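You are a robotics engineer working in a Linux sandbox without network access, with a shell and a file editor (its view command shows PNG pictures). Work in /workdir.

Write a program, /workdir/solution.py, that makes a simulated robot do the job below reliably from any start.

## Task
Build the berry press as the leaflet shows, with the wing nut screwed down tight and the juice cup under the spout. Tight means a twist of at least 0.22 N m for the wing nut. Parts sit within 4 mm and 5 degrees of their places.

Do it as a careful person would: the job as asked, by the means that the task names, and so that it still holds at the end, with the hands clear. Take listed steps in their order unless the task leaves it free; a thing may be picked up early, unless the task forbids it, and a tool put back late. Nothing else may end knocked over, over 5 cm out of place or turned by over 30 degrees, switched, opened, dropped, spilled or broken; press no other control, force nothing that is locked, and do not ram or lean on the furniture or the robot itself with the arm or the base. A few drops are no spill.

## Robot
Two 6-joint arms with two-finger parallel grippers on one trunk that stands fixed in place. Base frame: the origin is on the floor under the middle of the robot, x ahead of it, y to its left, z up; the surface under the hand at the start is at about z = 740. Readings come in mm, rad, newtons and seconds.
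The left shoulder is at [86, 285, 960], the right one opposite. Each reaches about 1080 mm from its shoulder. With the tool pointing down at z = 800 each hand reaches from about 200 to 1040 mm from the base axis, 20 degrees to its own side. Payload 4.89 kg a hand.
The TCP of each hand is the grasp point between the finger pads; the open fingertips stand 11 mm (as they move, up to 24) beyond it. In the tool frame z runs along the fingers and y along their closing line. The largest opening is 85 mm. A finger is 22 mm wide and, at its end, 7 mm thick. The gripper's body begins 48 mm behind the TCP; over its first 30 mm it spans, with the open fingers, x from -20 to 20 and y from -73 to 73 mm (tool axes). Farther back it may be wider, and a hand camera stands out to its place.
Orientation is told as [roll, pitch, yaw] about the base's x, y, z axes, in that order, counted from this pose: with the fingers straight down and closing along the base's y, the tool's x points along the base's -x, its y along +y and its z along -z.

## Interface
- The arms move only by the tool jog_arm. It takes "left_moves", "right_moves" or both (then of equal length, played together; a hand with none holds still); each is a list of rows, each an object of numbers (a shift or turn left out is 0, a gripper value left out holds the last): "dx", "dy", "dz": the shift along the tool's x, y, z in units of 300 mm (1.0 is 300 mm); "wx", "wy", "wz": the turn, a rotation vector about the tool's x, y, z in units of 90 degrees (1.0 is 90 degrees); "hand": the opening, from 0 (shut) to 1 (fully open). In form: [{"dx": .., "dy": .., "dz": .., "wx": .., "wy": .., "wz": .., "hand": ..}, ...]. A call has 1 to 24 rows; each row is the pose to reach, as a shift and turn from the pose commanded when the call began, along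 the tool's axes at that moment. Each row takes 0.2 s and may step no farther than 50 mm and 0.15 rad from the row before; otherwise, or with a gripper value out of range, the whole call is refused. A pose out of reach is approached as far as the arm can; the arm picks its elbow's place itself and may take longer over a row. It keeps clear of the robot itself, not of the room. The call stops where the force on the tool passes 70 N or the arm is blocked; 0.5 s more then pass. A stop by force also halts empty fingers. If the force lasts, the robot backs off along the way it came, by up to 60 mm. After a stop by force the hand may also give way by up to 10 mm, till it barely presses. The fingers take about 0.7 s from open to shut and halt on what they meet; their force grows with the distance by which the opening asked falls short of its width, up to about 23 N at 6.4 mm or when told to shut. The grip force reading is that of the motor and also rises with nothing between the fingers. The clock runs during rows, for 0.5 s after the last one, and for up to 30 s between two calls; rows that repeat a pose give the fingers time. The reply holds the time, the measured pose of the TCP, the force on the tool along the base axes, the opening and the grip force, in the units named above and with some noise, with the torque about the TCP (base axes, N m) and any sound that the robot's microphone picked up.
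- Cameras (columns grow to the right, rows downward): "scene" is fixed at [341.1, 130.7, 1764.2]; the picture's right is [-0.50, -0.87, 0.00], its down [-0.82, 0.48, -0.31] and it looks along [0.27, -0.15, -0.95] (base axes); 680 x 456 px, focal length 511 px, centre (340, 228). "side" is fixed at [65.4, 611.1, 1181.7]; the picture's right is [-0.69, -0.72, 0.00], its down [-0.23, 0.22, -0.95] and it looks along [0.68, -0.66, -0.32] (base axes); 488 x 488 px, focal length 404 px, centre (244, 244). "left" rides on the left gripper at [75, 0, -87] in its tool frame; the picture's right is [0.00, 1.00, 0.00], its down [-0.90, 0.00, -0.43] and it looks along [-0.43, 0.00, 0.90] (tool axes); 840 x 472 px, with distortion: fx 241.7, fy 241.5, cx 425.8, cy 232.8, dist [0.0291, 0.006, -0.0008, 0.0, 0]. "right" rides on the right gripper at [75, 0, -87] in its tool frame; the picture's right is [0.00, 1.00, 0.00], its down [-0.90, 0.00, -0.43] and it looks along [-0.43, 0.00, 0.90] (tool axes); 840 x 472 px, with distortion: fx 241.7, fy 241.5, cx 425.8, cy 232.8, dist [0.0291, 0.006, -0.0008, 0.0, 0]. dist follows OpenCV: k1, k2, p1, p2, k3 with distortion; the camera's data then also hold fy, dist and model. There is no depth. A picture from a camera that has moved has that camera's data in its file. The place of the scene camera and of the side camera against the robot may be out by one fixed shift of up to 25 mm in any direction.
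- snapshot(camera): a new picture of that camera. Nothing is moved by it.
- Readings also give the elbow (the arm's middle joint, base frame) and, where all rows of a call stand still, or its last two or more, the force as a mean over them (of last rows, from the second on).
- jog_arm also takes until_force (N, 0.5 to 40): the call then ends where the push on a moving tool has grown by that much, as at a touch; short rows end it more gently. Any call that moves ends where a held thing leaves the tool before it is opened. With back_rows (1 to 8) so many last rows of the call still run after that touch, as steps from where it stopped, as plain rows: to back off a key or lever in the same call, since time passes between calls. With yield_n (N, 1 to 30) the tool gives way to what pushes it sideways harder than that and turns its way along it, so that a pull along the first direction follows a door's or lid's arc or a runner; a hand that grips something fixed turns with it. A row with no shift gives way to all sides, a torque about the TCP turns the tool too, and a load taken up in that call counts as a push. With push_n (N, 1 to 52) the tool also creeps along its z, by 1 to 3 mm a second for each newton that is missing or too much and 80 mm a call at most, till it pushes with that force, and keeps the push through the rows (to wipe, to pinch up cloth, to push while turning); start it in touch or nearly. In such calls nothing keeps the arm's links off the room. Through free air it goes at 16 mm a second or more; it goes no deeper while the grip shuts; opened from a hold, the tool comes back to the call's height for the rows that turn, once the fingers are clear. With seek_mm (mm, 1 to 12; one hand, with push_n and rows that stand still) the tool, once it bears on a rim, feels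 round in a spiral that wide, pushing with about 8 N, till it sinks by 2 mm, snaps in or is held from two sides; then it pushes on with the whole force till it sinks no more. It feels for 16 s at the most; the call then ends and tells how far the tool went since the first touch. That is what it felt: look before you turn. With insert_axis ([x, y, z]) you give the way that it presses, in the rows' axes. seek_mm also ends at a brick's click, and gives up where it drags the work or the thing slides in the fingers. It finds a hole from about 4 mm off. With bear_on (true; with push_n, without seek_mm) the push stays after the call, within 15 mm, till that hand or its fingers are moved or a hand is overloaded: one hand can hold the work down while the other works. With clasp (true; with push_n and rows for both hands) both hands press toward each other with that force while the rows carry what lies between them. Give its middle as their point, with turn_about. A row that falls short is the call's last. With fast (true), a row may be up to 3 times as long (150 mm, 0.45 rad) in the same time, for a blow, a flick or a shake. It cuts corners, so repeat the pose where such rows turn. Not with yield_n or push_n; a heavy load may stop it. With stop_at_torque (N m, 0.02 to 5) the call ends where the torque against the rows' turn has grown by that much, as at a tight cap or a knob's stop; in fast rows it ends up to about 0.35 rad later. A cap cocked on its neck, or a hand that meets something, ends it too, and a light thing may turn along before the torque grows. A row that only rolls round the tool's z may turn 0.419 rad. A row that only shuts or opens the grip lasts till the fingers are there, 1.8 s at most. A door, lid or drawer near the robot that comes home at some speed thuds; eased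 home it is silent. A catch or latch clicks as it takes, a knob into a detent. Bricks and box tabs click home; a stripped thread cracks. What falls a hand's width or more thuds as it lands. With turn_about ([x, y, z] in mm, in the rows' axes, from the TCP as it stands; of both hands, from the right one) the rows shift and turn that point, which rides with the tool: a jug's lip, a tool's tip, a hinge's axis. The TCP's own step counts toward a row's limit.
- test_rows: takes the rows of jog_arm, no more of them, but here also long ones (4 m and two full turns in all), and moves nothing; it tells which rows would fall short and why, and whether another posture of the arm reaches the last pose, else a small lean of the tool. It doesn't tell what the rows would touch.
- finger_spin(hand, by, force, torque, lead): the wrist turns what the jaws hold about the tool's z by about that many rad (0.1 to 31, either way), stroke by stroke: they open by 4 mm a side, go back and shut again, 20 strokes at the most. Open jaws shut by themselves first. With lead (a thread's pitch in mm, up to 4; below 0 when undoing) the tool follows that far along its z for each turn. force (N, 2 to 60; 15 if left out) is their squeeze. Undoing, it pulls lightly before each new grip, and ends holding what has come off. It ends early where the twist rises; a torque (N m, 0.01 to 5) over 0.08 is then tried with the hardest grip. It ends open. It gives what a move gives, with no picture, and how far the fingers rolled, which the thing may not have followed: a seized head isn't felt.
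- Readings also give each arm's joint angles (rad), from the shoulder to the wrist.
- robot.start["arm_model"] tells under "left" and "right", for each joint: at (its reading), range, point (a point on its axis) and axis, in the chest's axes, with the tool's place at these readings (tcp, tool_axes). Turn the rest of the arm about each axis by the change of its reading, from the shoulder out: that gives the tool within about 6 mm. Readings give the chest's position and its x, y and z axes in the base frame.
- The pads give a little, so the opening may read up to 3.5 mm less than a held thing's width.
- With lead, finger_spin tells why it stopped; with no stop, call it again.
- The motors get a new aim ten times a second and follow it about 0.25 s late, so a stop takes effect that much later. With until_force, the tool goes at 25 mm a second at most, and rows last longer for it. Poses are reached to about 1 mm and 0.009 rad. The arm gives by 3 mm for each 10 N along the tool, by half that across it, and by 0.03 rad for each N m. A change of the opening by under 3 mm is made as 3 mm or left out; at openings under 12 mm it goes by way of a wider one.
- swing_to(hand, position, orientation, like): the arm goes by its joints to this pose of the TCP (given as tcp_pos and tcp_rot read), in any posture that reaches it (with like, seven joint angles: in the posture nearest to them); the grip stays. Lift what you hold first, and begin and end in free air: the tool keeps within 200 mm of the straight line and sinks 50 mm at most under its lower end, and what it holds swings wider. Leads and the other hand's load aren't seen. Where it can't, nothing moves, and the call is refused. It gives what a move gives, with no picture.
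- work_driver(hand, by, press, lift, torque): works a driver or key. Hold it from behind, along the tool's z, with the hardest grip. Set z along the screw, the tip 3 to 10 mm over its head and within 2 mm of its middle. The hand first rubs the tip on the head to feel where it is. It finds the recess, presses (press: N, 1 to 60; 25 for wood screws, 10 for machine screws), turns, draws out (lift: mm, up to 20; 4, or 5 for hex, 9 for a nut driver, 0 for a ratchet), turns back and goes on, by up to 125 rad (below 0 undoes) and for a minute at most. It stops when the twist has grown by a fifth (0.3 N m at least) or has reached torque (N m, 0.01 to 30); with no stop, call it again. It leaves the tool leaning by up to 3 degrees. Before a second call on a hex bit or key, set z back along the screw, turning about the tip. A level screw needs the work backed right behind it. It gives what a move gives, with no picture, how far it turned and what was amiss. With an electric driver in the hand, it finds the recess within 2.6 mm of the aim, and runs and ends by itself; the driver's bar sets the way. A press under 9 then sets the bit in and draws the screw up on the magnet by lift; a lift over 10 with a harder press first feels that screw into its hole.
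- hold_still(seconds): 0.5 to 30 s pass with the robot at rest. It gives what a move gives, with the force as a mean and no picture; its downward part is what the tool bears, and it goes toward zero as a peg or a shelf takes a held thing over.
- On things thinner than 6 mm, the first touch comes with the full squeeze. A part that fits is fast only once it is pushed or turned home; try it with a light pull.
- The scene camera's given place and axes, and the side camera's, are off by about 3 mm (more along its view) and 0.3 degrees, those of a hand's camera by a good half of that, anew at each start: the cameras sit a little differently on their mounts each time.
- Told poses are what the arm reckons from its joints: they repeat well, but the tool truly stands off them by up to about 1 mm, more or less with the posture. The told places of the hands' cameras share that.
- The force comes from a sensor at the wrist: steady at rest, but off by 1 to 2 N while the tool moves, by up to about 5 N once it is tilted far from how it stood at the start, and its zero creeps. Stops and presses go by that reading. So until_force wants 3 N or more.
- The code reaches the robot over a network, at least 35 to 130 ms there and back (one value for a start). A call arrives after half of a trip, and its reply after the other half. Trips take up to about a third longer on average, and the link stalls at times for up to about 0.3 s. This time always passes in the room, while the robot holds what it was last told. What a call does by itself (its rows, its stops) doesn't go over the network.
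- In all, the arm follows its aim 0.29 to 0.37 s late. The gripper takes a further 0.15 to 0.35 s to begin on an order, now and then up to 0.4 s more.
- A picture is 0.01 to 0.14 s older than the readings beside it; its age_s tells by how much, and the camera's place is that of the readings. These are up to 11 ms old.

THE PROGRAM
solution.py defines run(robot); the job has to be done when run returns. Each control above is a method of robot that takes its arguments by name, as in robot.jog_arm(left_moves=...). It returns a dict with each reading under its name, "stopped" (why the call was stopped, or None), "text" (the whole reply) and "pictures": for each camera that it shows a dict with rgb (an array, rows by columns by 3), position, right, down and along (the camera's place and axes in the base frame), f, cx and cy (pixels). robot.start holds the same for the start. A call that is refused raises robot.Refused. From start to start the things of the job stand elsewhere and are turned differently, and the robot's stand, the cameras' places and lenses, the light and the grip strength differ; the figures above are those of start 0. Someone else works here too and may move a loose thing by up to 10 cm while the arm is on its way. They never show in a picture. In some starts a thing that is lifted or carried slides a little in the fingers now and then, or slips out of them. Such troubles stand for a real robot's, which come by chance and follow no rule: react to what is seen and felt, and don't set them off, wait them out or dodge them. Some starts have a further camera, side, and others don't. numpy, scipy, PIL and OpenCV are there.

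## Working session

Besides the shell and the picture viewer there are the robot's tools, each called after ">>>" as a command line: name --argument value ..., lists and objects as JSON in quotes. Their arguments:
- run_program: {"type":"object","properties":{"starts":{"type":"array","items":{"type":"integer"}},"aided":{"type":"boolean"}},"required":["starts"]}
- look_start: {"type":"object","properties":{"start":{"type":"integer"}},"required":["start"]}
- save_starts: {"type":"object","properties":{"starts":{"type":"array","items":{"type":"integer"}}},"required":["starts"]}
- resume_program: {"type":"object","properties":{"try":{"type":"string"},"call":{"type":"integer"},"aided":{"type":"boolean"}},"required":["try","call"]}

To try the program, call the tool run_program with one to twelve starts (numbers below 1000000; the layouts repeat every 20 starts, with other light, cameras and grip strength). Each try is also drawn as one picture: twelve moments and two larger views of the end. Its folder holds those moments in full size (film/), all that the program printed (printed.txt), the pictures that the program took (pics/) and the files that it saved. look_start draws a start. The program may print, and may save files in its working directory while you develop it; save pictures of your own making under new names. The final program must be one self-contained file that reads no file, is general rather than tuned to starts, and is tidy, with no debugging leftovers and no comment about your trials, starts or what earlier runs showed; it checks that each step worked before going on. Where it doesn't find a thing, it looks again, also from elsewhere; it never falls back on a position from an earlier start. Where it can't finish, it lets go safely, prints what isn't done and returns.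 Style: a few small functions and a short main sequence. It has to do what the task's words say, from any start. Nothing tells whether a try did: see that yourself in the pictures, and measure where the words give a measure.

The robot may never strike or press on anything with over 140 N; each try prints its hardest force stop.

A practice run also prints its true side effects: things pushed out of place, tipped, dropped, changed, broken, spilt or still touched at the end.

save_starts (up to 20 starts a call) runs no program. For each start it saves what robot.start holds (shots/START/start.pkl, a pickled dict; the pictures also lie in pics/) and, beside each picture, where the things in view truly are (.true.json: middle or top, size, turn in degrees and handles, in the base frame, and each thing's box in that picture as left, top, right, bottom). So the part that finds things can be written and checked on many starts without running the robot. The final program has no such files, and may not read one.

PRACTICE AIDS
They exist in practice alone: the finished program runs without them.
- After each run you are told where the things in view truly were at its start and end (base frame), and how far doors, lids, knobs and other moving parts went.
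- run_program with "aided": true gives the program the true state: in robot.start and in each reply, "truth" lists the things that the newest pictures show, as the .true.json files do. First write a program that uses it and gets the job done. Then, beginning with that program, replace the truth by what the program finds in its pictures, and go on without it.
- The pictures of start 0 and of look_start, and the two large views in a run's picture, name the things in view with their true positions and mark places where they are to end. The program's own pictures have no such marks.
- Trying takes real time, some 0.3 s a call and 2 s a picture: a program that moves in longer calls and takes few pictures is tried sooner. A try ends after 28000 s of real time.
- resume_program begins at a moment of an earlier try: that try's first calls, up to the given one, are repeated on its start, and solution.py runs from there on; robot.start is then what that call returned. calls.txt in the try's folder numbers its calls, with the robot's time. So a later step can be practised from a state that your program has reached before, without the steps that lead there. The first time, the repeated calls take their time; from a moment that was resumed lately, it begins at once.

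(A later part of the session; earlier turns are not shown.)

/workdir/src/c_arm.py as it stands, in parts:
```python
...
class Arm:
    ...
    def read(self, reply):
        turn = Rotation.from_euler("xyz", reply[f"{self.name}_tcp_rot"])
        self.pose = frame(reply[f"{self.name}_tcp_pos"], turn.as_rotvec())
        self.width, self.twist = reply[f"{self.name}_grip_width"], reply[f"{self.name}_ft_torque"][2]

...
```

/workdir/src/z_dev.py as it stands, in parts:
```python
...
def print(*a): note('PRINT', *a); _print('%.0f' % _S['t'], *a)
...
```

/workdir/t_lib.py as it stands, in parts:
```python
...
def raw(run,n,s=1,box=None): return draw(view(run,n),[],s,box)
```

```bash
cd /workdir && cat src/d_job.py src/z_dev.py; cat t_lib.py
```

```text
# ---------------------------------------------------------------- the bench

class Bench:
    """The two arms, and what is known of the things on the table."""

    def __init__(self, robot):
        self.left, self.right = Arm(robot, "left"), Arm(robot, "right")
        self.arm = self.left  # the one at work
        self.press = self.rack = None
        self.sockets = list(SOCKETS)  # those of the rack that still hold a stave
        self.bodies = [cylinder(6, FLOOR, ROD_TOP)]  # what stands on the press and hides it
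        self.vacated = []  # flat places that parts were taken from

    def place(self, x, y, z):
        """A point by its offset from the rod and its height over the table."""
        return np.array([self.press[0, 3] + x, self.press[1, 3] + y, TABLE + z])

    def park(self, arm):
        home = frame((480, 540 * arm.side, CLEAR + 30))
        if apart(arm.pose, home) > 10:
            arm.rise(CLEAR)
            arm.move(home)

    def use(self, arm):
        self.park(self.right if arm is self.left else self.left)
        self.arm = arm

    def travel(self, goal, opening=None, within=3.0):
        """Takes the working hand up, across and down; over the rod, if the way leads near it."""
        arm = self.arm
        near = gap(self.press[:2, 3], arm.pose[:2, 3], goal[:2, 3])[0] < 190
        height = max(CLEAR if near else 890, min(arm.pose[2, 3], goal[2, 3]))
        if arm.origin is not None:
            height = max(height, CLEAR - 25 - (arm.load[2, 3] if near else 150))
        arm.rise(height)
        over = shifted(goal, max(height - goal[2, 3], 0) * UP)
        if over[2, 3] > goal[2, 3] + 1:
            arm.move(over, opening)
        arm.move(goal, opening, within)

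    def hide_press(self, view, pose):
        view.hide(apply(pose, cylinder(95, 74, 76)), TABLE + 50)
        for body in self.bodies:
            view.hide(apply(pose, body))

    def track_press(self, view):
        """Fits the press anew in this view."""
        cover = view.cover
        self.hide_press(view, self.press)
        pose = best_fit(view, press_shape, [fit([view], press_shape, self.press)], 0.5)
        if pose is None:
            view.cover = cover
            pose = find_press(view)
            if pose is not None:
                self.press = pose
            raise Trouble("the press is not where it was")
        self.press = pose

    def overlook(self):
        """A view of the press from above."""
        arm = self.arm
        if apart(arm.pose, self.press) < 80:
            arm.rise(CLEAR)
        else:
            self.travel(upright(self.place(0, 0, CLEAR - TABLE), arm.bearing(self.press)))
        view = arm.look()
        self.track_press(view)
        return view


def gap(point, start, end):
    """How near a straight way comes to a point, and where."""
    way = end - start
    nearest = start + way * np.clip((point - start) @ way / max(way @ way, 1e-9), 0, 1)
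    return norm(nearest - point), nearest


def survey_press(bench):
    """Finds the press, and learns from it how each hand's camera sits on its mount."""
    bench.use(bench.left)
    for x, y in ((680, 170), (780, 100), (600, 300), (560, 0), (800, 330)):
        bench.left.rise(CLEAR)
        bench.left.move(frame((x, y, CLEAR + 50)), 85)
        bench.press = find_press(bench.left.look())
        if bench.press is not None:
            break
    else:
        raise Trouble("the press is not in sight")
    for arm in (bench.left, bench.right):
        bench.use(arm)
        views = []
        for turn, back, z in ((0, 60, 350), (1.1, 30, 285), (-1.1, 30, 285), (-0.1, 20, 285)):
            yaw = arm.bearing(bench.press) + turn
            bench.travel(upright(bench.place(-back * np.cos(yaw), -back * np.sin(yaw), z), yaw), 85)
            views.append(arm.look())
            bench.hide_press(views[-1], bench.press)
        turns = [bench.press @ upright((0, 0, 0), k * np.pi / 6) for k in range(12)]
        turns = [slide(views[0], press_shape, pose, 6) for pose in turns]
        guess = max(turns, key=lambda pose: sum(quality(view, press_shape, pose) for view in views))
        bench.press = fit(views, press_shape, guess, reaches=(5, 4, 3, 2, 1.5, 1.2), calibrate=True)
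        if min(quality(view, press_shape, bench.press) for view in views) < 0.5:
            raise Trouble("the views of the press do not agree")


# ---------------------------------------------------------------- taking a part

def grip_on(kind, pitch):
    """The hand's pose on a part, in the part's frame, when the hand leans back by the pitch."""
    tip, sin, cos = fingertip(kind.width), np.sin(pitch), np.cos(pitch)
    return frame(((9 - tip) * sin, -61 * (kind is HOOP), kind.clear + tip * cos + 8 * sin), (0, -pitch, 0))


def jaw_opening(kind):
    return kind.width + (26 if kind is HOOP else 18)


def hand_points(kind):
    """Points on the outside of the open gripper and its camera, the fingertips first."""
    half, tip = jaw_opening(kind) / 2, fingertip(kind.width)
    rims = [(9, half, -tip), (9, half + 10, -tip), (11, half + 15, 22 - tip), (12, half + 30, 49 - tip), (40, 70, 70)]
    points = [(x * a, y * b, z) for x, y, z in rims for a in (-1, 0, 1) for b in (-1, 1)]
    return np.array(points + list(product((-100, -55), (-25, 25), (65,))))


def crowding(view, points, obstacles):
    """How deep these points would reach into the obstacles, the tray or the table."""
    depth = sum(np.minimum(radius + 6 - norm(points[:, :2] - pose[:2, 3], axis=1), pose[2, 3] + height + 4 - points[:, 2])
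                .clip(0).sum() for pose, radius, height in obstacles)
    red, green, _ = sample(view.image, view.project(points * (1, 1, 0) + (TABLE + 6) * UP)).T ** 2
    return depth + (np.where(red > 1.08 * green, TRAY, TABLE) + 1 - points[:, 2]).clip(0).sum()


def grips(arm, kind, pose, pitches):
    """The hand poses on the part that the arm reaches, each with how awkward it is."""
    turns = np.arange(0, 2 * np.pi, np.pi / 12)
    if kind is NUT:
        turns = turns[abs(wrap(turns, np.pi)) < 0.55]
    for turn, pitch in product(turns, pitches):
        hand = pose @ upright((0, 0, 0), turn) @ grip_on(kind, pitch)
        if arm.reaches(hand) and arm.reaches(shifted(hand, 60 * UP)):
            yield hand, 25 * pitch + 3 * abs(yaw_of(hand) - yaw_of(arm.pose)) + 12 * (kind is NUT) * abs(wrap(turn, np.pi))


def parts_in_view(bench):
    view = bench.arm.look()
    bench.hide_press(view, bench.press)
    view.hide(apply(bench.press, cylinder(95, 74, ROD_TOP)))
    return view, find_parts(view)


def locate(bench, kind):
    """Looks for a loose part of this kind: over the tray first, then all round the press."""
    spots = [(-55, -420), (105, -420), (-55, -270), (105, -270), (-55, -560), (105, -560), (-130, -100)]
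    spots += [(-100, 120), (100, 150), (-100, 330), (100, 330)]
    for x, y in spots:
        bench.use(bench.right if y < 0 else bench.left)
        bench.travel(frame(bench.place(x, y, CLEAR - TABLE - 5)), 85)
        poses = [pose for found, pose in parts_in_view(bench)[1] if found is kind]
        if poses:
            return poses[0]
    raise Trouble(f"no {kind.name} is in sight")


def pick(bench, kind, pose, pitches):
    """Takes up the part seen at this pose, looking ever closer in case it is moved."""
    arm = bench.arm
    yaw = arm.bearing(pose)
    z = 900 if apart(pose, bench.press) > 250 else CLEAR
    bench.travel(upright((*pose[:2, 3], z), yaw) @ frame((45, 0, 0)), 85)
    overhead, parts = parts_in_view(bench)
    pose = min((at for found, at in parts if found is kind), key=lambda at: apart(at, pose), default=pose)
    obstacles = [(at, found.radius, found.height) for found, at in parts if apart(at, pose) > 15]
    obstacles += [(bench.press, 100, 80), (bench.press, 72, ROD_TOP + 20)]
    for look in range(2):
        options = grips(arm, kind, pose, pitches)
        options = [(cost + crowding(overhead, apply(hand, hand_points(kind)), obstacles), hand) for hand, cost in options]
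        if not options:
            raise Trouble(f"the {kind.name} is out of reach")
        hand = min(options, key=lambda option: option[0])[1]
        arm.move(shifted(hand, (58 - kind.clear) * pose[:3, 2]), jaw_opening(kind), 1.0)
        if look == 0:
            pose = find_again([overhead, arm.look()], kind, pose)
    if arm.feel(hand, 5):
        arm.move(shifted(arm.pose, 1.5 * UP))
    now = find_again([arm.look()], kind, pose)
    if apart(now, pose) > 5:
        raise Trouble(f"the {kind.name} has moved")
    arm.take(pose, kind.width)
    if norm(tilt_of(pose)) < 0.01 and kind.radius > 40:
        bench.vacated.append(pose)
    arm.move(shifted(arm.pose, 40 * pose[:3, 2]))


def set_down(bench, hand):
    """Lowers the load at this pose of the hand until it stands, and lets it go."""
    arm = bench.arm
    bench.travel(shifted(hand, 35 * UP), within=0.7)
    arm.feel(shifted(hand, -2 * UP), 4)
    arm.release(min(arm.width + 16, 85))
    arm.move(shifted(arm.pose, 50 * UP))


def fetch(bench, kind, at, heading):
    """Gets a part into a hand that reaches this place; heading gives an arm's yaw there.

    What only the right hand reaches is first set down nearer, if only the left one can deliver it.
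    """
    pose = locate(bench, kind)
    choice = PITCHES[2:] if kind is CUP else PITCHES
    for ferried in (False, True):
        for arm in (bench.right, bench.left):
            pitches = [p for p in choice if arm.reaches(arm.holding(at, heading(arm), inv(grip_on(kind, p))))]
            if norm(pose[:2, 3] - arm.base[:2]) < 960 + 80 * (arm is bench.right) and any(grips(arm, kind, pose, pitches)):
                bench.use(arm)
                return pick(bench, kind, pose, pitches)
        if ferried or not bench.vacated:
            raise Trouble(f"neither hand can take the {kind.name} to its place")
        bench.use(bench.right)
        pick(bench, kind, pose, PITCHES)
        pose = bench.vacated[0]
        set_down(bench, bench.right.holding(pose[:3, 3], 0))


# ---------------------------------------------------------------- fitting a part

def check_load(bench, kind):
    """Sees, in one picture, how the part lies in the fingers and where the press stands."""
    arm, shape = bench.arm, part_shape(kind)
    view = arm.look()
    pads = arm.pose @ frame((0, 0, -15))
    rolls = np.arange(-0.05, 0.26, 0.05) if kind is HOOP else [0]
    slips = [np.r_[-drop * UP, arm.pose[:3, :2] @ (-roll, pitch)]
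             for drop, roll, pitch in product(range(-2, 13, 2), rolls, np.arange(-0.15, 0.16, 0.05))]
    guesses = [nudged(pads, slip) @ inv(pads) @ arm.pose @ arm.load for slip in slips]
    guess = max(guesses, key=lambda p: quality(view, shape, p, 0.15) - 0.3 * norm(tilt_of(p)))
    pose = best_fit(view, shape, [fit([view], shape, guess, (1.5, 1.5, 1.5, 0.03, 0.03, 0.05 * (kind is NUT)))], 0.4)
    if pose is not None:
        arm.load = inv(arm.pose) @ pose
    if kind is not HOOP:
        arm.load[1, 3] = 0
        view.hide(apply(arm.pose @ arm.load, cylinder(kind.radius + 1, 0, kind.height)))
    else:
        for k in range(12):
            sector = np.vstack([arc(r, z, 3, k * np.pi / 6, 0.42)[:, 0] for r in (54, 69) for z in (0, 19)])
            view.hide(apply(arm.pose @ arm.load, sector))
    bench.track_press(view)


def feed(arm, at, yaw, rim, end, force):
    """Lowers the load past a rim to the end height; where it lands on the rim, tries a little aside."""
    rings = [(0, 0)] + [(r, a) for r, count in ((1.4, 6), (2.8, 10)) for a in np.arange(count) * 2 * np.pi / count]
    for radius, way in rings:
        x, y = at[0] + radius * np.cos(way), at[1] + radius * np.sin(way)
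        arm.move(arm.holding((x, y, max(rim + 5, (arm.pose @ arm.load)[2, 3])), yaw), within=0.5)
        touched = arm.feel(arm.holding((x, y, end), yaw), force)
        if not touched or (arm.pose @ arm.load)[2, 3] < rim - 4:
            return
        arm.move(shifted(arm.pose, 5 * UP))
    raise Trouble("the part does not go in")


def stack(bench, kind, seat):
    """Brings a round part down over the rod, to its seat or as far as the hand can follow it."""
    rim = TABLE + (STAVE_TOP if kind is HOOP else ROD_TOP)
    fetch(bench, kind, bench.place(0, 0, ROD_TOP + 8), lambda arm: arm.bearing(bench.press))
    arm = bench.arm
    yaw = arm.bearing(bench.press)
    bench.travel(arm.holding(bench.place(0, 0, ROD_TOP + 30), yaw))
    check_load(bench, kind)
    start = arm.holding(bench.place(0, 0, rim - TABLE + 8), yaw)
    arm.move(start)
    lowest = LOWEST - (start[2, 3] - rim - 8)
    feed(arm, bench.press[:2, 3], yaw, rim, max(TABLE + seat - 1, lowest), 5)
    arm.release(kind.width + 17)


def stacked(bench, kind, seat):
    view = bench.overlook()
    goal = bench.press @ frame((0, 0, seat))
    view.hide(apply(bench.press, cylinder(6.5, seat + kind.rings[0][1], ROD_TOP + 1)))
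    shape = part_shape(kind) if kind is NUT else lambda eye: ring_outline(kind)
    turns = np.arange(0, np.pi, 0.08) if kind is NUT else [0]
    guesses = [goal @ upright(rise * UP, turn) for rise, turn in product(range(-4, 13, 2), turns)]
    guess = max(guesses, key=lambda pose: quality(view, shape, pose, 0.15))
    pose = best_fit(view, shape, [fit([view], shape, guess, (1, 1, 2, 0.03, 0.03, 0.05 * (kind is NUT)))], 0.45)
    if pose is None or norm(pose[:3, 3] - goal[:3, 3]) > 4 or norm(tilt_of(pose)) > 0.08:
        return False
    bench.top = pose
    if kind is HOOP:
        bench.bodies += [np.vstack([arc(r, seat + z, 3, k * np.pi / 6, 0.42)[:, 0] for r in (54, 69) for z in (0, 19)])
                         for k in range(12)]
    else:
        bench.bodies.append(cylinder(kind.foot + 1, seat, seat + kind.rings[0][1]))
    return True


# ---------------------------------------------------------------- the staves

def pocket(number):
    """A stave's pose in this pocket of the press, counted from the spout."""
    return upright((0, 0, 0), number * np.pi / 6) @ upright((POCKET_RADIUS, 0, STAVE_TOP - STAVE[2]), np.pi / 2)


def locate_rack(bench):
    for x, y in ((30, 230), (-80, 300), (110, 300), (30, 420)):
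        bench.travel(frame(bench.place(x, y, CLEAR - TABLE + 30)), 85)
        bench.rack = find_rack(bench.arm.look(), bench.sockets)
        if bench.rack is not None:
            return
    raise Trouble("the rack is not in sight")


def see_stave(view, pose, span):
    return best_fit(view, stave_shape, [fit([view], stave_shape, slide(view, stave_shape, pose, span),
                                            (2, 2, 0, 0, 0, 0.03), (2, 1.5, 1.2))], 0.4)


def take_stave(bench):
    arm = bench.arm
    if bench.rack is None:
        locate_rack(bench)
    expected = bench.rack @ frame((*bench.sockets[0], 0))
    grip = frame((0, 0, STAVE[2] + 8))
    bench.travel(expected @ grip @ frame((0, 0, 28)), 28)
    stave = see_stave(arm.look(), expected, 6)
    if stave is None:
        bench.rack, bench.sockets = None, bench.sockets[1:] + bench.sockets[:1]
        raise Trouble("the stave is not in its socket")
    arm.move(stave @ grip @ frame((0, 0, 24)), within=0.6)
    if arm.feel(stave @ grip, 5):
        bench.rack = None
        raise Trouble("the fingers met something beside the stave")
    arm.take(stave, STAVE[1])
    arm.load = frame((arm.load[0, 3], 0, arm.load[2, 3]), (0, Rotation.from_matrix(arm.load[:3, :3]).as_rotvec()[1], 0))
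    bench.sockets.pop(0)


def set_stave(bench, number):
    """Takes a stave from the rack, carries it round the rod and stands it in a pocket."""
    bench.use(bench.left)
    take_stave(bench)
    arm, z = bench.arm, TABLE + STAVE_TOP + 12
    goal = bench.press @ pocket(number)
    yaw = wrap(yaw_of(goal), np.pi)
    arm.rise(z + STAVE[2] + 8)
    rod = bench.press[:2, 3]
    distance, nearest = gap(rod, arm.pose[:2, 3], goal[:2, 3])
    if distance < 45:
        aside = (nearest - rod) / distance if distance > 2 else np.array([-1.0, 0])
        arm.move(arm.holding((*rod + 65 * aside, z), yaw))
    arm.move(arm.holding((*goal[:2, 3], z), yaw))
    view = arm.look()
    view.hide(apply(arm.pose @ arm.load, box(STAVE + 2)))
    bench.track_press(view)
    goal = bench.press @ pocket(number)
    feed(arm, goal[:2, 3], yaw + wrap(yaw_of(goal) - yaw, np.pi), TABLE + FLOOR, LOWEST + arm.load[2, 3], 10)
    arm.release(18)


def stave_set(bench, number):
    view = bench.overlook()
    goal = bench.press @ pocket(number)
    pose = see_stave(view, goal, 8)
    if pose is None or apart(pose, goal) > 3.5:
        return False
    bench.bodies.append(apply(pocket(number) @ frame((0, 0, 22)), box(STAVE + (2, 2, -22))))
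    return True


# ---------------------------------------------------------------- the nut and the cup

def screw_down(bench):
    """Turns the nut by half turns until it bears on the washer, then draws it tight."""
    arm = bench.left
    bench.use(arm)
    bench.overlook()
    last = arm.bearing(bench.press) - np.pi / 2
    yaw = last + (yaw_of(bench.top) - last - 0.2) % np.pi + 0.2
    hub = bench.place(0, 0, SEAT_NUT + 28.5)
    arm.move(upright((*hub[:2], CLEAR), yaw), 85)
    for stroke in range(20):
        arm.move(upright(hub, yaw), within=0.7)
        zero = arm.twist
        arm.grip(0)
        if abs(arm.width - NUT.width) > 4:
            raise Trouble("the jaws did not close on the hub of the nut")
        turn = np.linspace(0, last - yaw, int((yaw - last) / 0.26) + 2)[1:]
        if arm.jog([np.r_[0, 0, 0, 0, 0, angle] for angle in turn], push_n=3, stop_at_torque=0.12):
            break
        arm.grip(85)
        arm.jog([np.r_[0, 0, 0, 0, 0, angle] for angle in np.linspace(0, np.pi, 10)[1:]])
        yaw = last + np.pi
    for _ in range(40):
        if abs(arm.twist - zero) >= TIGHT:
            bench.tight = True
            break
        arm.jog([np.r_[0, 0, 0, 0, 0, -0.03]] * 2)
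    arm.grip(85)


def screwed_down(bench):
    return bench.tight and stacked(bench, NUT, SEAT_NUT)


def set_cup(bench):
    """Slides the cup in under the spout."""
    def heading(arm):
        inward = yaw_of(bench.press @ upright((0, 0, 0), np.pi))
        return np.clip(arm.bearing(bench.press), inward - 0.4, inward + 0.4)

    def hand(distance, z):
        return bench.arm.holding(apply(bench.press, (distance, 0, z)), heading(bench.arm))

    fetch(bench, CUP, apply(bench.press, (CUP_DISTANCE + 21, 0, 60)), heading)
    arm = bench.arm
    bench.travel(hand(CUP_DISTANCE + 40, 130))
    check_load(bench, CUP)
    arm.move(hand(CUP_DISTANCE + 22, 40), within=0.7)
    for distance, z in ((22, 15), (13, 9.5), (0, 8)):
        if arm.feel(hand(CUP_DISTANCE + distance, z), 4):
            arm.move(hand(CUP_DISTANCE + 22, 16))
            raise Trouble("the cup met something on its way in")
    arm.move(hand(CUP_DISTANCE, 8), within=0.5)
    arm.feel(hand(CUP_DISTANCE, TONGUE - 3), 3, 2)
    arm.release(72)
    arm.move(shifted(arm.pose, bench.press[:3, :3] @ (12, 0, 50)))
    arm.move(shifted(arm.pose, bench.press[:3, :3] @ (25, 0, 70)))


def cup_set(bench):
    arm = bench.arm
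    goal = bench.press @ frame((CUP_DISTANCE, 0, TONGUE))
    if apart(arm.pose, goal) > 60:
        bench.travel(upright(apply(goal, (40, 0, 160)), arm.bearing(goal)))
    view, shape = arm.look(), part_shape(CUP)
    bench.track_press(view)
    goal = bench.press @ frame((CUP_DISTANCE, 0, TONGUE))
    pose = best_fit(view, shape, [fit([view], shape, slide(view, shape, goal, 8))], 0.45)
    return pose is not None and apart(pose, goal) < 3.5


# ---------------------------------------------------------------- the job

def let_go(bench):
    """Puts back what the working hand still holds."""
    if bench.arm.origin is not None:
        set_down(bench, bench.arm.origin)


def achieve(bench, do, done, *arguments):
    """Makes several attempts at a step, and tells whether it is then seen to be done."""
    for _ in range(ATTEMPTS):
        try:
            try:
                do(bench, *arguments)
            except Trouble as trouble:
                print(f"Trouble: {trouble}")
                let_go(bench)
            if done(bench, *arguments):
                return True
        except Trouble as trouble:
            print(f"Trouble: {trouble}")
    return False


def run(robot):
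    bench = Bench(robot)
    bench.tight = False
    steps = [("finding the press", survey_press, lambda bench: bench.press is not None)]
    steps += [("pressing board", stack, stacked, BOARD, FLOOR)]
    steps += [(f"stave {k + 1}", set_stave, stave_set, n) for k, n in enumerate((0, 1, -1, 2, -2, 3, -3, 4, -4, 5, -5, 6))]
    steps += [("hoop", stack, stacked, HOOP, SEAT_HOOP)]
    steps += [(f"spacer {k + 1}", stack, stacked, SPACER, FLOOR + BOARD.height + k * SPACER.height) for k in range(3)]
    steps += [("washer", stack, stacked, WASHER, SEAT_NUT - WASHER.height),
              ("wing nut", stack, stacked, NUT, SEAT_NUT + 10),
              ("tightening the nut", screw_down, screwed_down),
              ("juice cup", set_cup, cup_set)]
    while steps and achieve(bench, *steps[0][1:]):
        steps.pop(0)
    for arm in (bench.left, bench.right):
        bench.park(arm)
    print("Not done: " + ", ".join(step[0] for step in steps) if steps else "The press is built.")


# ======== dev wrapper ========
import pickle as _pk, time as _time, traceback as _tb
_N = []; _T = []; _V = []; _S = {'n': 0, 't': 0, 'truth': None, 'depth': 0}
_print = print
def _flush(): open('notes.txt', 'w').write('\n'.join(_N) + '\n')
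def note(*a): _N.append('%4d %6.1f ' % (_S['n'], _S['t']) + '  ' * _S['depth'] + ' '.join(map(str, a))); _flush()
def print(*a): note('PRINT', *a); _print('%.0f' % _S['t'], *a)
def _f(x):
    if isinstance(x, np.ndarray) and x.shape == (4, 4):
        return '[%.1f %.1f %.1f y%.3f t%.3f,%.3f]' % (*x[:3, 3], yaw_of(x), *tilt_of(x)[:2])
    if isinstance(x, Kind): return x.name
    if isinstance(x, View): return 'v%d' % x.n
    if isinstance(x, Arm): return x.name
    if isinstance(x, Bench) or callable(x): return ''
    if isinstance(x, (list, tuple)): return '(' + ' '.join(map(_f, x)) + ')'
    if isinstance(x, np.ndarray): return str(x.round(2).tolist()) if x.size < 8 else 'arr'
    if isinstance(x, float): return '%.3f' % x
    return str(x)
class _Proxy:
    def __init__(s, r): s.r = r; s.start = r.start; s.Refused = r.Refused
    def __getattr__(s, k):
        def call(**kw):
            r = getattr(s.r, k)(**kw); _S['n'] += 1; _S['t'] = r.get('time', _S['t'])
            if r.get('truth'): _S['truth'] = r['truth']
            _T.append({a: b for a, b in r.items() if a != 'pictures'})
            if k != 'snapshot':
                n = 'left' if 'left_moves' in kw else 'right'
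                extra = ' / '.join(l[:70] for l in r['text'].split('\n') if l.startswith(('heard', 'stopped', 'row', 'fell')))
                if extra: note('!', n, r[n + '_tcp_pos'], 'F', r[n + '_wrist_force'], 'w', r[n + '_grip_width'], extra)
            return r
        return call
def _trace(owner, name, after=None, enter=False):
    fn = owner[name] if isinstance(owner, dict) else getattr(owner, name)
    def w(*a, **k):
        if enter: note('>', name, *map(_f, a)); _S['depth'] += 1
        try: r = fn(*a, **k)
        finally: _S['depth'] -= enter
        if after: after(r, *a, **k)
        return r
    owner.__setitem__(name, w) if isinstance(owner, dict) else setattr(owner, name, w)
def _true(name, pose):
    ts = [t for t in _S['truth'] or [] if t['name'].startswith(name[:4])]
    if not ts: return ''
    t = min(ts, key=lambda t: norm(np.array(t['centre'][:2]) - pose[:2, 3]))
    return 'TRUE %s t%s' % (t['centre'], t['tilt'])
def _look(v, arm):
    v.n = _S['n']; _V.append(dict(n=v.n, arm=arm.name, pose=arm.pose, width=arm.width, mount=arm.mount, load=arm.load))
def _best(r, view, shape, poses, least):
    q = max([(quality(view, shape, p, .15), i) for i, p in enumerate(poses)], default=(0, None))
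    note('fit', _f(view), shape.__name__[:6], '%.2f' % q[0], 'OK' if r is not None else 'NO', '' if q[1] is None else _f(poses[q[1]]))
_G = globals()
_trace(Arm, 'look', _look)
_trace(_G, 'best_fit', _best)
_trace(_G, 'find_parts', lambda r, v: note('parts', _f(v), *['%s%s %.2f' % (k.name[:4], _f(p), likeness(v, k, p)) for k, p in r]))
_trace(_G, 'find_again', lambda r, vs, k, p: note('again', _f(vs), _f(r), '%.2f' % likeness(vs[-1], k, r), _true(k.name, r)))
_trace(_G, 'survey_press', lambda r, b: note('mounts', _f(b.left.mount), _f(b.right.mount), _f(b.press)))
_trace(_G, 'check_load', lambda r, b, k: note('load', _f(b.arm.load), _f(b.arm.pose @ b.arm.load), _true(k.name, b.arm.pose)))
_trace(Arm, 'take', lambda r, arm, p, w: note('take', _f(arm.pose), 'w', arm.width, 'load', _f(arm.load)))
_trace(Arm, 'release', lambda r, arm, o: note('release', _f(arm.pose)))
_trace(_G, 'achieve', lambda r, *a: note('=' * 8, r), enter=True)
_run = run
def run(robot):
    t0 = _time.time()
    try: _run(_Proxy(robot))
    except Exception: note(_tb.format_exc()); _print(_tb.format_exc()[-600:])
    finally: _pk.dump(_T, open('trace.pkl', 'wb')); _pk.dump(_V, open('views.pkl', 'wb')); _print('sim', _S['t'], 'real', round(_time.time() - t0))
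import sys,time,pickle,glob; sys.path.insert(0,'/workdir')
for f in sorted(glob.glob('/workdir/src/[a-f]_*.py')): exec(open(f).read())
from vt import grid
class FA:
    def __init__(s,p):
        s.pose=frame(p['tcp'][0],Rotation.from_matrix(p['tcp'][1]@np.diag([-1.,1,-1])).as_rotvec()); s.width=p.get('width',85); s.mount=np.eye(4)
def mk(p): return View(p,FA(p))
def draw(v,items,s=2,box=None):
    im=cv2.resize(v.lens['rgb'][...,::-1],None,fx=s,fy=s,interpolation=cv2.INTER_CUBIC)
    for shape,pose,txt in items:
        st=v.outline(shape,pose)[0]
        if len(st):
            for q in (v.project(apply(pose,st[:,0]))+.5)*s-.5: cv2.circle(im,tuple(np.round(q).astype(int)),1 if s>1.9 else 0,(255,255,0),-1)
        q=v.project(pose[:3,3])*s; cv2.putText(im,txt,(int(q[0])-15,int(q[1])),0,.4,(255,255,255))
    return im if box is None else im[int(box[1]*s):int(box[3]*s),int(box[0]*s):int(box[2]*s)]
import json
from PIL import Image
class VA:
    def __init__(s,d): s.pose,s.width,s.mount,s.load=d['pose'],d['width'],d['mount'],d['load']
_VS={}
def view(run,n):
    if run not in _VS: _VS[run]={d['n']:dict(d,f=f[:-4]) for d,f in zip(pickle.load(open(f'runs/{run}/views.pkl','rb')),[f for f in sorted(glob.glob(f'runs/{run}/pics/*.png'),key=lambda f:int(f.split('/')[-1].split('_')[0])) if '/000_' not in f])}
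    d=_VS[run][n]; f=d['f']; p=json.load(open(f+'.json')); p['rgb']=np.array(Image.open(f+'.png').convert('RGB'))
    return View(p,VA(d))
def fp(x): return None if x is None else '[%.1f %.1f %.1f y%.3f t%.3f,%.3f]' % (*x[:3, 3], yaw_of(x), *tilt_of(x)[:2])
def raw(run,n,s=1,box=None): return draw(view(run,n),[],s,box)
```

```bash
cd /workdir && ls runs | tail -30; ls start0/pics; cat truth.py | head -40; cat t_mock.py | head -120
```

```text
007_start1
007_start2
007_start3
007_start4
008_start10
008_start11
008_start13
008_start14
008_start15
008_start16
008_start21
008_start5
008_start6
008_start7
008_start8
008_start9
009_start0
010_start0
011_start0
012_start0
013_start0
014_start0
015_start0
016_start0
017_start0
017_start1
017_start12
017_start15
017_start5
017_start7
000_left.json
000_left.png
000_right.json
000_right.png
000_scene.json
000_scene.png
000_side.json
000_side.png
import json,glob,numpy as np
def truth(i):
    seen={}
    for f in glob.glob(f'shots/{i}/pics/*.true.json'):
        for t in json.load(open(f))['things']: seen[(t['name'],tuple(t['centre']))]=t
    T=list(seen.values()); b=[t for t in T if t['name']=='press base'][0]; a=np.radians(b['yaw'])
    rod=np.array(b['centre'][:2])-37.5*np.array([np.cos(a),np.sin(a)])
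    return dict(rod=rod,yaw=a,staves=[t for t in T if t['name']=='stave'],**{t['name'].split()[0]:t for t in T if t['name'] not in('stave','press base')})
if __name__=='__main__':
    Lb=np.array([60,420]); Rb=np.array([60,-420]); n=np.linalg.norm
    for i in range(20):
        t=truth(i); st=np.array([s['centre'][:2] for s in t['staves']])
        print(i,t['rod'].round(),'rod L %d R %d'%(n(t['rod']-Lb),n(t['rod']-Rb)),'staves L max %d'%n(st-Lb,axis=1).max(),*['%s L %d R %d |'%(k,n(np.array(t[k]['centre'][:2])-Lb),n(np.array(t[k]['centre'][:2])-Rb)) for k in('hoop','pressing','spacer')], 'rack gap',round(st[:,1].min()-t['rod'][1]))
"""kinematic dry run with perfect vision: catches code errors, row limits, reach and rod clearance"""
exec(open('t_lib.py').read())
from truth import truth
class Mock:
    class Refused(Exception): pass
    def __init__(s,i):
        s.start=pickle.load(open(f'shots/{i}/start.pkl','rb')); T=truth(i); s.t=0; s.calls=0; s.pics=0; s.worst=(99,None)
        s.pose={n:frame(s.start[n+'_tcp_pos']) for n in('left','right')}; s.w={'left':85,'right':85}; s.tw=0; s.rolls=0
        s.press=upright((*T['rod'],740),T['yaw']); s.rack=upright((*np.mean([t['centre'][:2] for t in T['staves']],0),752))
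        rng=np.random.default_rng(i); P=[[HOOP,frame((*T['hoop']['centre'][:2],752))],[BOARD,frame((*T['pressing']['centre'][:2],752))]]
        for k in(SPACER,SPACER,SPACER,WASHER,NUT,CUP):
            while True:
                p=upright((T['rod'][0]+rng.uniform(-170,120),T['rod'][1]-rng.uniform(290,560),752),rng.uniform(-3,3))
                if all(apart(p,q)>k.radius+o.radius+15 for o,q in P): break
            P.append([k,p])
        s.parts=P; s.held=None
    def reply(s):
        r={'stopped':None,'time':s.t}
        for n,p in s.pose.items():
            r[n+'_tcp_pos']=p[:3,3].round(1); r[n+'_tcp_rot']=Rotation.from_matrix(p[:3,:3]).as_euler('xyz').round(3); r[n+'_grip_width']=s.w[n]; r[n+'_ft_torque']=[0,0,s.tw]
        return r
    def jog_arm(s,left_moves=None,right_moves=None,**k):
        n='left' if left_moves else 'right'; rows=left_moves or right_moves; assert len(rows)<=24
        p0=prev=s.pose[n]; arm=getattr(B,n); stop=None
        for r in rows:
            v=np.array([r[a] for a in('dx','dy','dz','wx','wy','wz')])*[-300,300,-300,-np.pi/2,np.pi/2,-np.pi/2]; p=p0@frame(v[:3],v[3:]); h=inv(prev)@p
            assert norm(h[:3,3])<50 and (angle_of(h)<.15 or (not v[:5].any() and angle_of(h)<.419)),(norm(h[:3,3]),angle_of(h))
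            assert arm.stretch(p)<813,arm.stretch(p); assert abs(wrap(yaw_of(p)-arm.bearing(p)))<2.8
            if 'hand' in r:
                assert 0<=r['hand']<=1
                if r['hand']>0:
                    s.w[n]=r['hand']*85
                    if s.held is not None and s.held[2]==n:
                        s.held[0][1]=p@s.held[1]; s.held[0][1][2,3]=752 if apart(s.held[0][1],s.press)>170 else 900; s.held=None
                else:
                    near=[q for q in s.parts if apart(q[1],p)<(70 if q[0] is HOOP else 15) and abs(q[1][2,3]-p[2,3])<60]
                    s.w[n]=near[0][0].width if near else 25 if p[2,3]>960 else 10
                    if near: s.held=(near[0],inv(p)@near[0][1],n)
            for a in np.linspace(0,1,6):
                q=shifted(p,(prev[:3,3]-p[:3,3])*a); w=s.w[n]/2; t=fingertip(s.w[n])
                pts=apply(q,[(x,sg*y,z) for x in(-11,0,11) for sg in(-1,1) for y,z in((w,-t),(w+8,-t),(w+15,22-t))]+[(x,y,65) for x in(-100,-55) for y in(-25,0,25)])
                d=np.maximum(norm(pts[:,:2]-s.press[:2,3],axis=1)-6,pts[:,2]-976).min()
                if d<s.worst[0] and s.w[n]!=25: s.worst=(round(d,1),STEP[0])
            prev=p
        s.pose[n]=p; s.t+=.2*len(rows)+.65+(1 if len(rows)==1 else 0); s.calls+=1
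        if 'stop_at_torque' in k:
            s.rolls+=1
            if s.rolls>12: stop='torque'
        elif s.rolls>12 and not k and len(rows)==2 and abs(rows[0]['wz'])>.01 and rows[0]['dz']==0: s.tw+=.04
        return {**s.reply(),'stopped':stop}
class V:
    def __init__(s,arm): s.arm=arm; s.cover=None; s.tool=arm.pose; R.pics+=1; R.t+=.4
    def hide(s,*a): pass
Arm.look=lambda arm:V(arm)
def fit(views,shape,pose,*a,**k): return pose
def slide(view,shape,pose,*a): return pose
def quality(view,shape,pose,*a):
    if shape is press_shape: return 1-abs(wrap(yaw_of(pose)-yaw_of(R.press)))
    return 1-(0.001*abs(pose[2,3]-WANT[0]) if WANT[0] else 0)
WANT=[0]
def find_press(v): return R.press
def find_rack(v,s): return R.rack
def find_parts(v): return [(k,p) for k,p in R.parts if p[2,3]<800 and abs(p[0,3]-v.tool[0,3]+40)<130 and abs(p[1,3]-v.tool[1,3])<250]
def find_again(vs,k,p): return p
def check_load(b,k): R.pics+=1
_cr=crowding
def crowding(view,points,obstacles): return 0
_st=stacked
def stacked(b,k,seat): WANT[0]=740+seat; r=_st(b,k,seat); WANT[0]=0; return r
_B=Bench
def Bench(r):
    global B; B=_B(r); return B
_ach=achieve; STEP=[0]
def achieve(b,do,*a): STEP[0]=do.__name__+str([getattr(x,'name',x) for x in a[1:]]); return _ach(b,do,*a)
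for i in map(int,sys.argv[1:]):
    R=Mock(i); t0=time.time(); run(R); print(i,'sim %.0f calls %d pics %d cpu %.1f'%(R.t,R.calls,R.pics,time.time()-t0),R.worst)
```

View /workdir/start0/pics/000_scene.png

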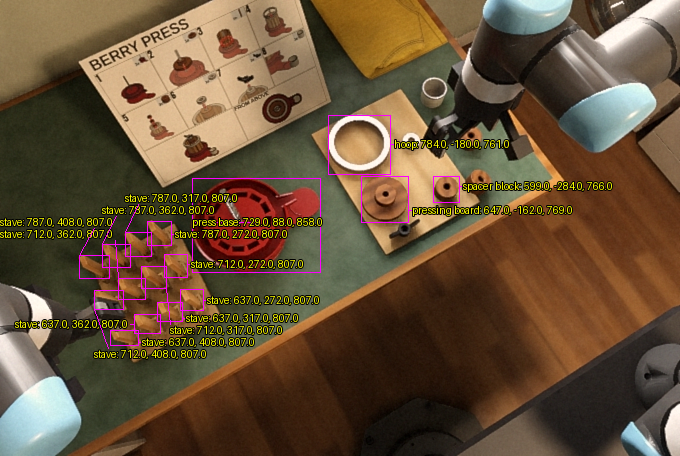

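View /workdir/start0/pics/000_left.png

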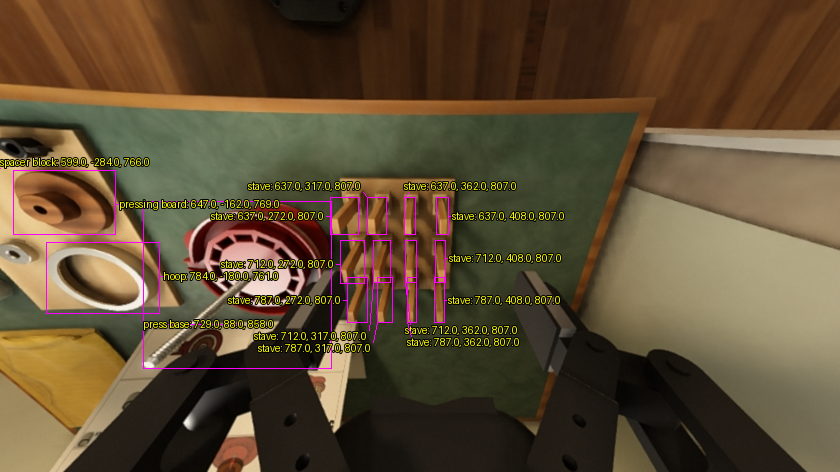

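```bash
cd /workdir && sed -n 1,75p runs/017_start5/notes.txt | cut -c1-200; python3 -c "import cv2; print(cv2.__version__, hasattr(cv2,'createLineSegmentDetector'))"
```

```text
   0    0.0 > achieve   
   3    5.6   fit v3 press_ 0.90 OK [595.4 91.4 740.0 y-1.556 t0.000,0.000]
  31   53.1   mounts [-0.5 1.3 0.5 y0.001 t0.001,0.001] [-0.2 1.7 3.0 y0.002 t0.000,0.002] [595.4 91.1 740.0 y-1.558 t0.000,0.000]
  31   53.1 ======== True
  31   53.1 > achieve    pressing board 84
  35   59.4   parts v35 hoop[684.0 -180.3 752.0 y0.000 t0.000,0.000] 0.92 pres[547.1 -162.4 752.0 y-0.000 t0.000,0.000] 0.86 spac[483.5 -384.1 740.0 y-0.046 t0.000,0.000] 0.95 spac[596.5 -375.4 740.0 
  37   64.1   parts v37 hoop[684.0 -180.1 752.0 y0.000 t0.000,0.000] 0.92 pres[546.7 -161.6 752.0 y0.000 t0.000,0.000] 0.85 wing[466.1 -159.2 752.0 y1.569 t0.000,0.000] 1.00 spac[595.8 -375.0 740.0 y0
  39   68.0   again (v37 v39) [546.5 -161.6 752.0 y0.000 t0.000,0.000] 0.84 TRUE [547.0, -162.0, 769.0] t0
  42   72.2   again (v42) [546.5 -161.6 752.0 y0.000 t0.000,0.000] 0.76 TRUE [547.0, -162.0, 769.0] t0
  43   74.8   take [546.5 -161.7 792.3 y0.524 t0.001,0.003] w 43.9 load [0.1 0.1 -40.3 y-0.524 t-0.002,-0.002]
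  47   81.3   fit v47 shape 0.79 OK [594.9 91.2 1006.7 y0.237 t-0.005,0.007]
  47   81.3   fit v47 press_ 0.95 OK [595.7 91.1 740.0 y-1.558 t0.000,0.000]
  47   81.3   load [-1.1 0.0 -39.2 y-0.524 t-0.001,0.011] [595.0 91.1 1006.7 y0.237 t-0.005,0.007] TRUE [596.0, 92.0, 1022.0] t0
  51   90.2   release [596.1 91.3 934.1 y0.768 t0.008,-0.002]
  53   92.2   fit v53 press_ 0.87 OK [595.6 91.7 740.0 y-1.557 t0.000,0.000]
  53   92.2   fit v53 <lambd 0.65 OK [595.4 92.1 827.0 y-1.557 t0.023,-0.004]
  53   92.2 ======== True
  53   92.2 > achieve    0
  56   99.4   fit v56 <lambd 0.80 OK [626.6 342.9 752.0 y0.032 t0.000,0.000]
  59  104.1   fit v59 stave_ 0.72 OK [554.7 272.4 752.0 y0.019 t0.000,0.000]
  65  112.6   take [554.9 272.5 870.1 y0.023 t0.000,-0.004] w 9.9 load [-0.7 -0.1 -118.1 y-0.004 t-0.000,0.004]
  69  118.9   fit v69 press_ 0.93 OK [597.0 91.4 740.0 y-1.557 t0.000,0.000]
  76  131.6   release [598.1 35.6 933.8 y0.006 t0.000,-0.004]
  78  133.6   fit v78 press_ 0.90 OK [597.1 91.6 740.0 y-1.558 t0.000,0.000]
  78  133.6   fit v78 stave_ 0.99 OK [598.4 35.4 802.0 y0.013 t0.000,0.000]
  78  133.6 ======== True
  78  133.6 > achieve    1
  81  138.3   fit v81 stave_ 0.78 OK [630.9 274.8 752.0 y0.043 t0.000,0.000]
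  87  146.6   take [631.9 274.9 869.8 y0.040 t0.000,0.000] w 9.9 load [-1.0 -0.1 -117.8 y0.003 t0.000,0.000]
  91  152.9   fit v91 press_ 0.95 OK [596.7 91.6 740.0 y-1.560 t0.000,0.000]
  96  163.2   release [626.4 44.5 933.9 y0.536 t-0.004,-0.000]
  98  165.2   fit v98 press_ 0.91 OK [596.9 91.7 740.0 y-1.560 t0.000,0.000]
  98  165.2   fit v98 stave_ 0.90 OK [626.7 43.6 802.0 y0.536 t0.000,0.000]
  98  165.2 ======== True
  98  165.2 > achieve    -1
 101  170.0   fit v101 stave_ 0.82 OK [704.6 277.5 752.0 y0.041 t0.000,0.000]
 104  174.7   take [704.8 277.2 870.0 y0.037 t0.000,-0.004] w 9.9 load [-0.6 0.3 -118.0 y0.004 t0.000,0.004]
 108  181.3   fit v108 press_ 0.93 OK [597.3 91.6 740.0 y-1.558 t0.000,0.000]
 113  191.6   release [569.8 42.9 933.9 y-0.514 t0.001,-0.006]
 115  193.6   fit v115 press_ 0.90 OK [597.1 91.8 740.0 y-1.555 t0.000,0.000]
 115  193.6   fit v115 stave_ 0.98 OK [570.0 41.8 802.0 y-0.518 t0.000,0.000]
 115  193.6 ======== True
 115  193.6 > achieve    2
 118  198.5   fit v118 stave_ 0.65 OK [554.4 317.0 752.0 y0.033 t0.000,0.000]
 124  207.0   take [554.8 317.4 870.0 y0.028 t-0.003,-0.002] w 9.9 load [-0.7 -0.1 -118.0 y0.005 t0.003,0.002]
 128  214.1   fit v128 press_ 0.95 OK [596.9 91.4 740.0 y-1.559 t0.000,0.000]
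 133  224.4   release [645.4 64.3 933.9 y1.058 t-0.006,-0.000]
 135  226.4   fit v135 press_ 0.90 OK [596.9 91.7 740.0 y-1.559 t0.000,0.000]
 135  226.4   fit v135 stave_ 0.88 OK [646.6 64.0 802.0 y1.055 t0.000,0.000]
 135  226.4 ======== True
 135  226.4 > achieve    -2
 138  231.8   fit v138 stave_ 0.62 OK [629.6 320.6 752.0 y0.042 t0.000,0.000]
 141  236.7   take [629.7 320.8 870.0 y0.042 t-0.001,0.002] w 9.9 load [0.2 -0.0 -118.0 y0.000 t0.001,-0.002]
 145  243.8   fit v145 press_ 0.92 OK [597.8 91.1 740.0 y-1.565 t0.000,0.000]
 148  251.6   ! left [550.3, 62.3, 940.0] F [-0.2, 0.1, 0.5] w 9.9 stopped in row 3 (left hand): the force on the tool changed by as much
 154  259.0   ! left [550.4, 63.0, 940.3] F [0.0, 0.5, -0.5] w 9.9 stopped in row 4 (left hand): the force on the tool changed by as much
 160  266.4   ! left [551.4, 63.4, 940.7] F [0.4, 0.2, 0.0] w 9.9 stopped in row 4 (left hand): the force on the tool changed by as much
 166  273.8   ! left [548.4, 64.2, 941.5] F [0.0, 0.3, 0.0] w 9.9 stopped in row 4 (left hand): the force on the tool changed by as much
 172  281.1   ! left [548.0, 63.0, 941.7] F [0.2, 0.8, 1.9] w 9.9 stopped in row 4 (left hand): the force on the tool changed by as much
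 178  288.8   release [549.2 61.4 934.4 y-1.040 t-0.001,0.010]
 180  290.8   fit v180 press_ 0.90 OK [597.8 91.4 740.0 y-1.561 t0.000,0.000]
 180  290.8   fit v180 stave_ 0.98 OK [549.1 62.2 802.0 y-1.025 t0.000,0.000]
 180  290.8 ======== True
 180  290.8 > achieve    3
 183  296.2   fit v183 stave_ 0.84 OK [703.1 322.3 752.0 y0.028 t0.000,0.000]
 189  304.6   take [703.5 322.0 870.2 y0.028 t0.005,-0.005] w 9.9 load [-1.0 -0.2 -118.2 y0.000 t-0.005,0.005]
 192  310.8   fit v192 press_ 0.95 OK [596.7 91.4 740.0 y-1.556 t0.000,0.000]
 196  319.9   release [653.2 92.1 934.0 y-1.553 t-0.005,-0.000]
 198  321.9   fit v198 press_ 0.91 OK [596.9 91.1 740.0 y-1.558 t0.000,0.000]
 198  321.9   fit v198 stave_ 0.97 OK [653.4 91.4 802.0 y1.584 t0.000,0.000]
 198  321.9 ======== True
 198  321.9 > achieve    -3
 201  328.1   fit v201 stave_ 0.68 OK [552.5 362.1 752.0 y0.038 t0.000,0.000]
 205  334.2   take [552.0 361.6 869.3 y0.042 t-0.002,-0.002] w 9.9 load [0.3 0.7 -117.3 y-0.004 t0.002,0.002]
 208  340.3   fit v208 press_ 0.93 OK [598.0 91.3 740.0 y-1.543 t0.000,0.000]
4.12.0 True
```

```bash
cd /workdir && cat > t1.py <<'E'
exec(open('t_lib.py').read())
ims=[raw('017_start5',138,3,(330,180,520,380)),raw('017_start5',145,3,(330,180,520,380)),raw('017_start5',178+2,3,(330,130,520,330))]
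cv2.imwrite('/tmp/a.png',np.hstack(ims))
E
python3 t1.py
```

```text
(no output)
```

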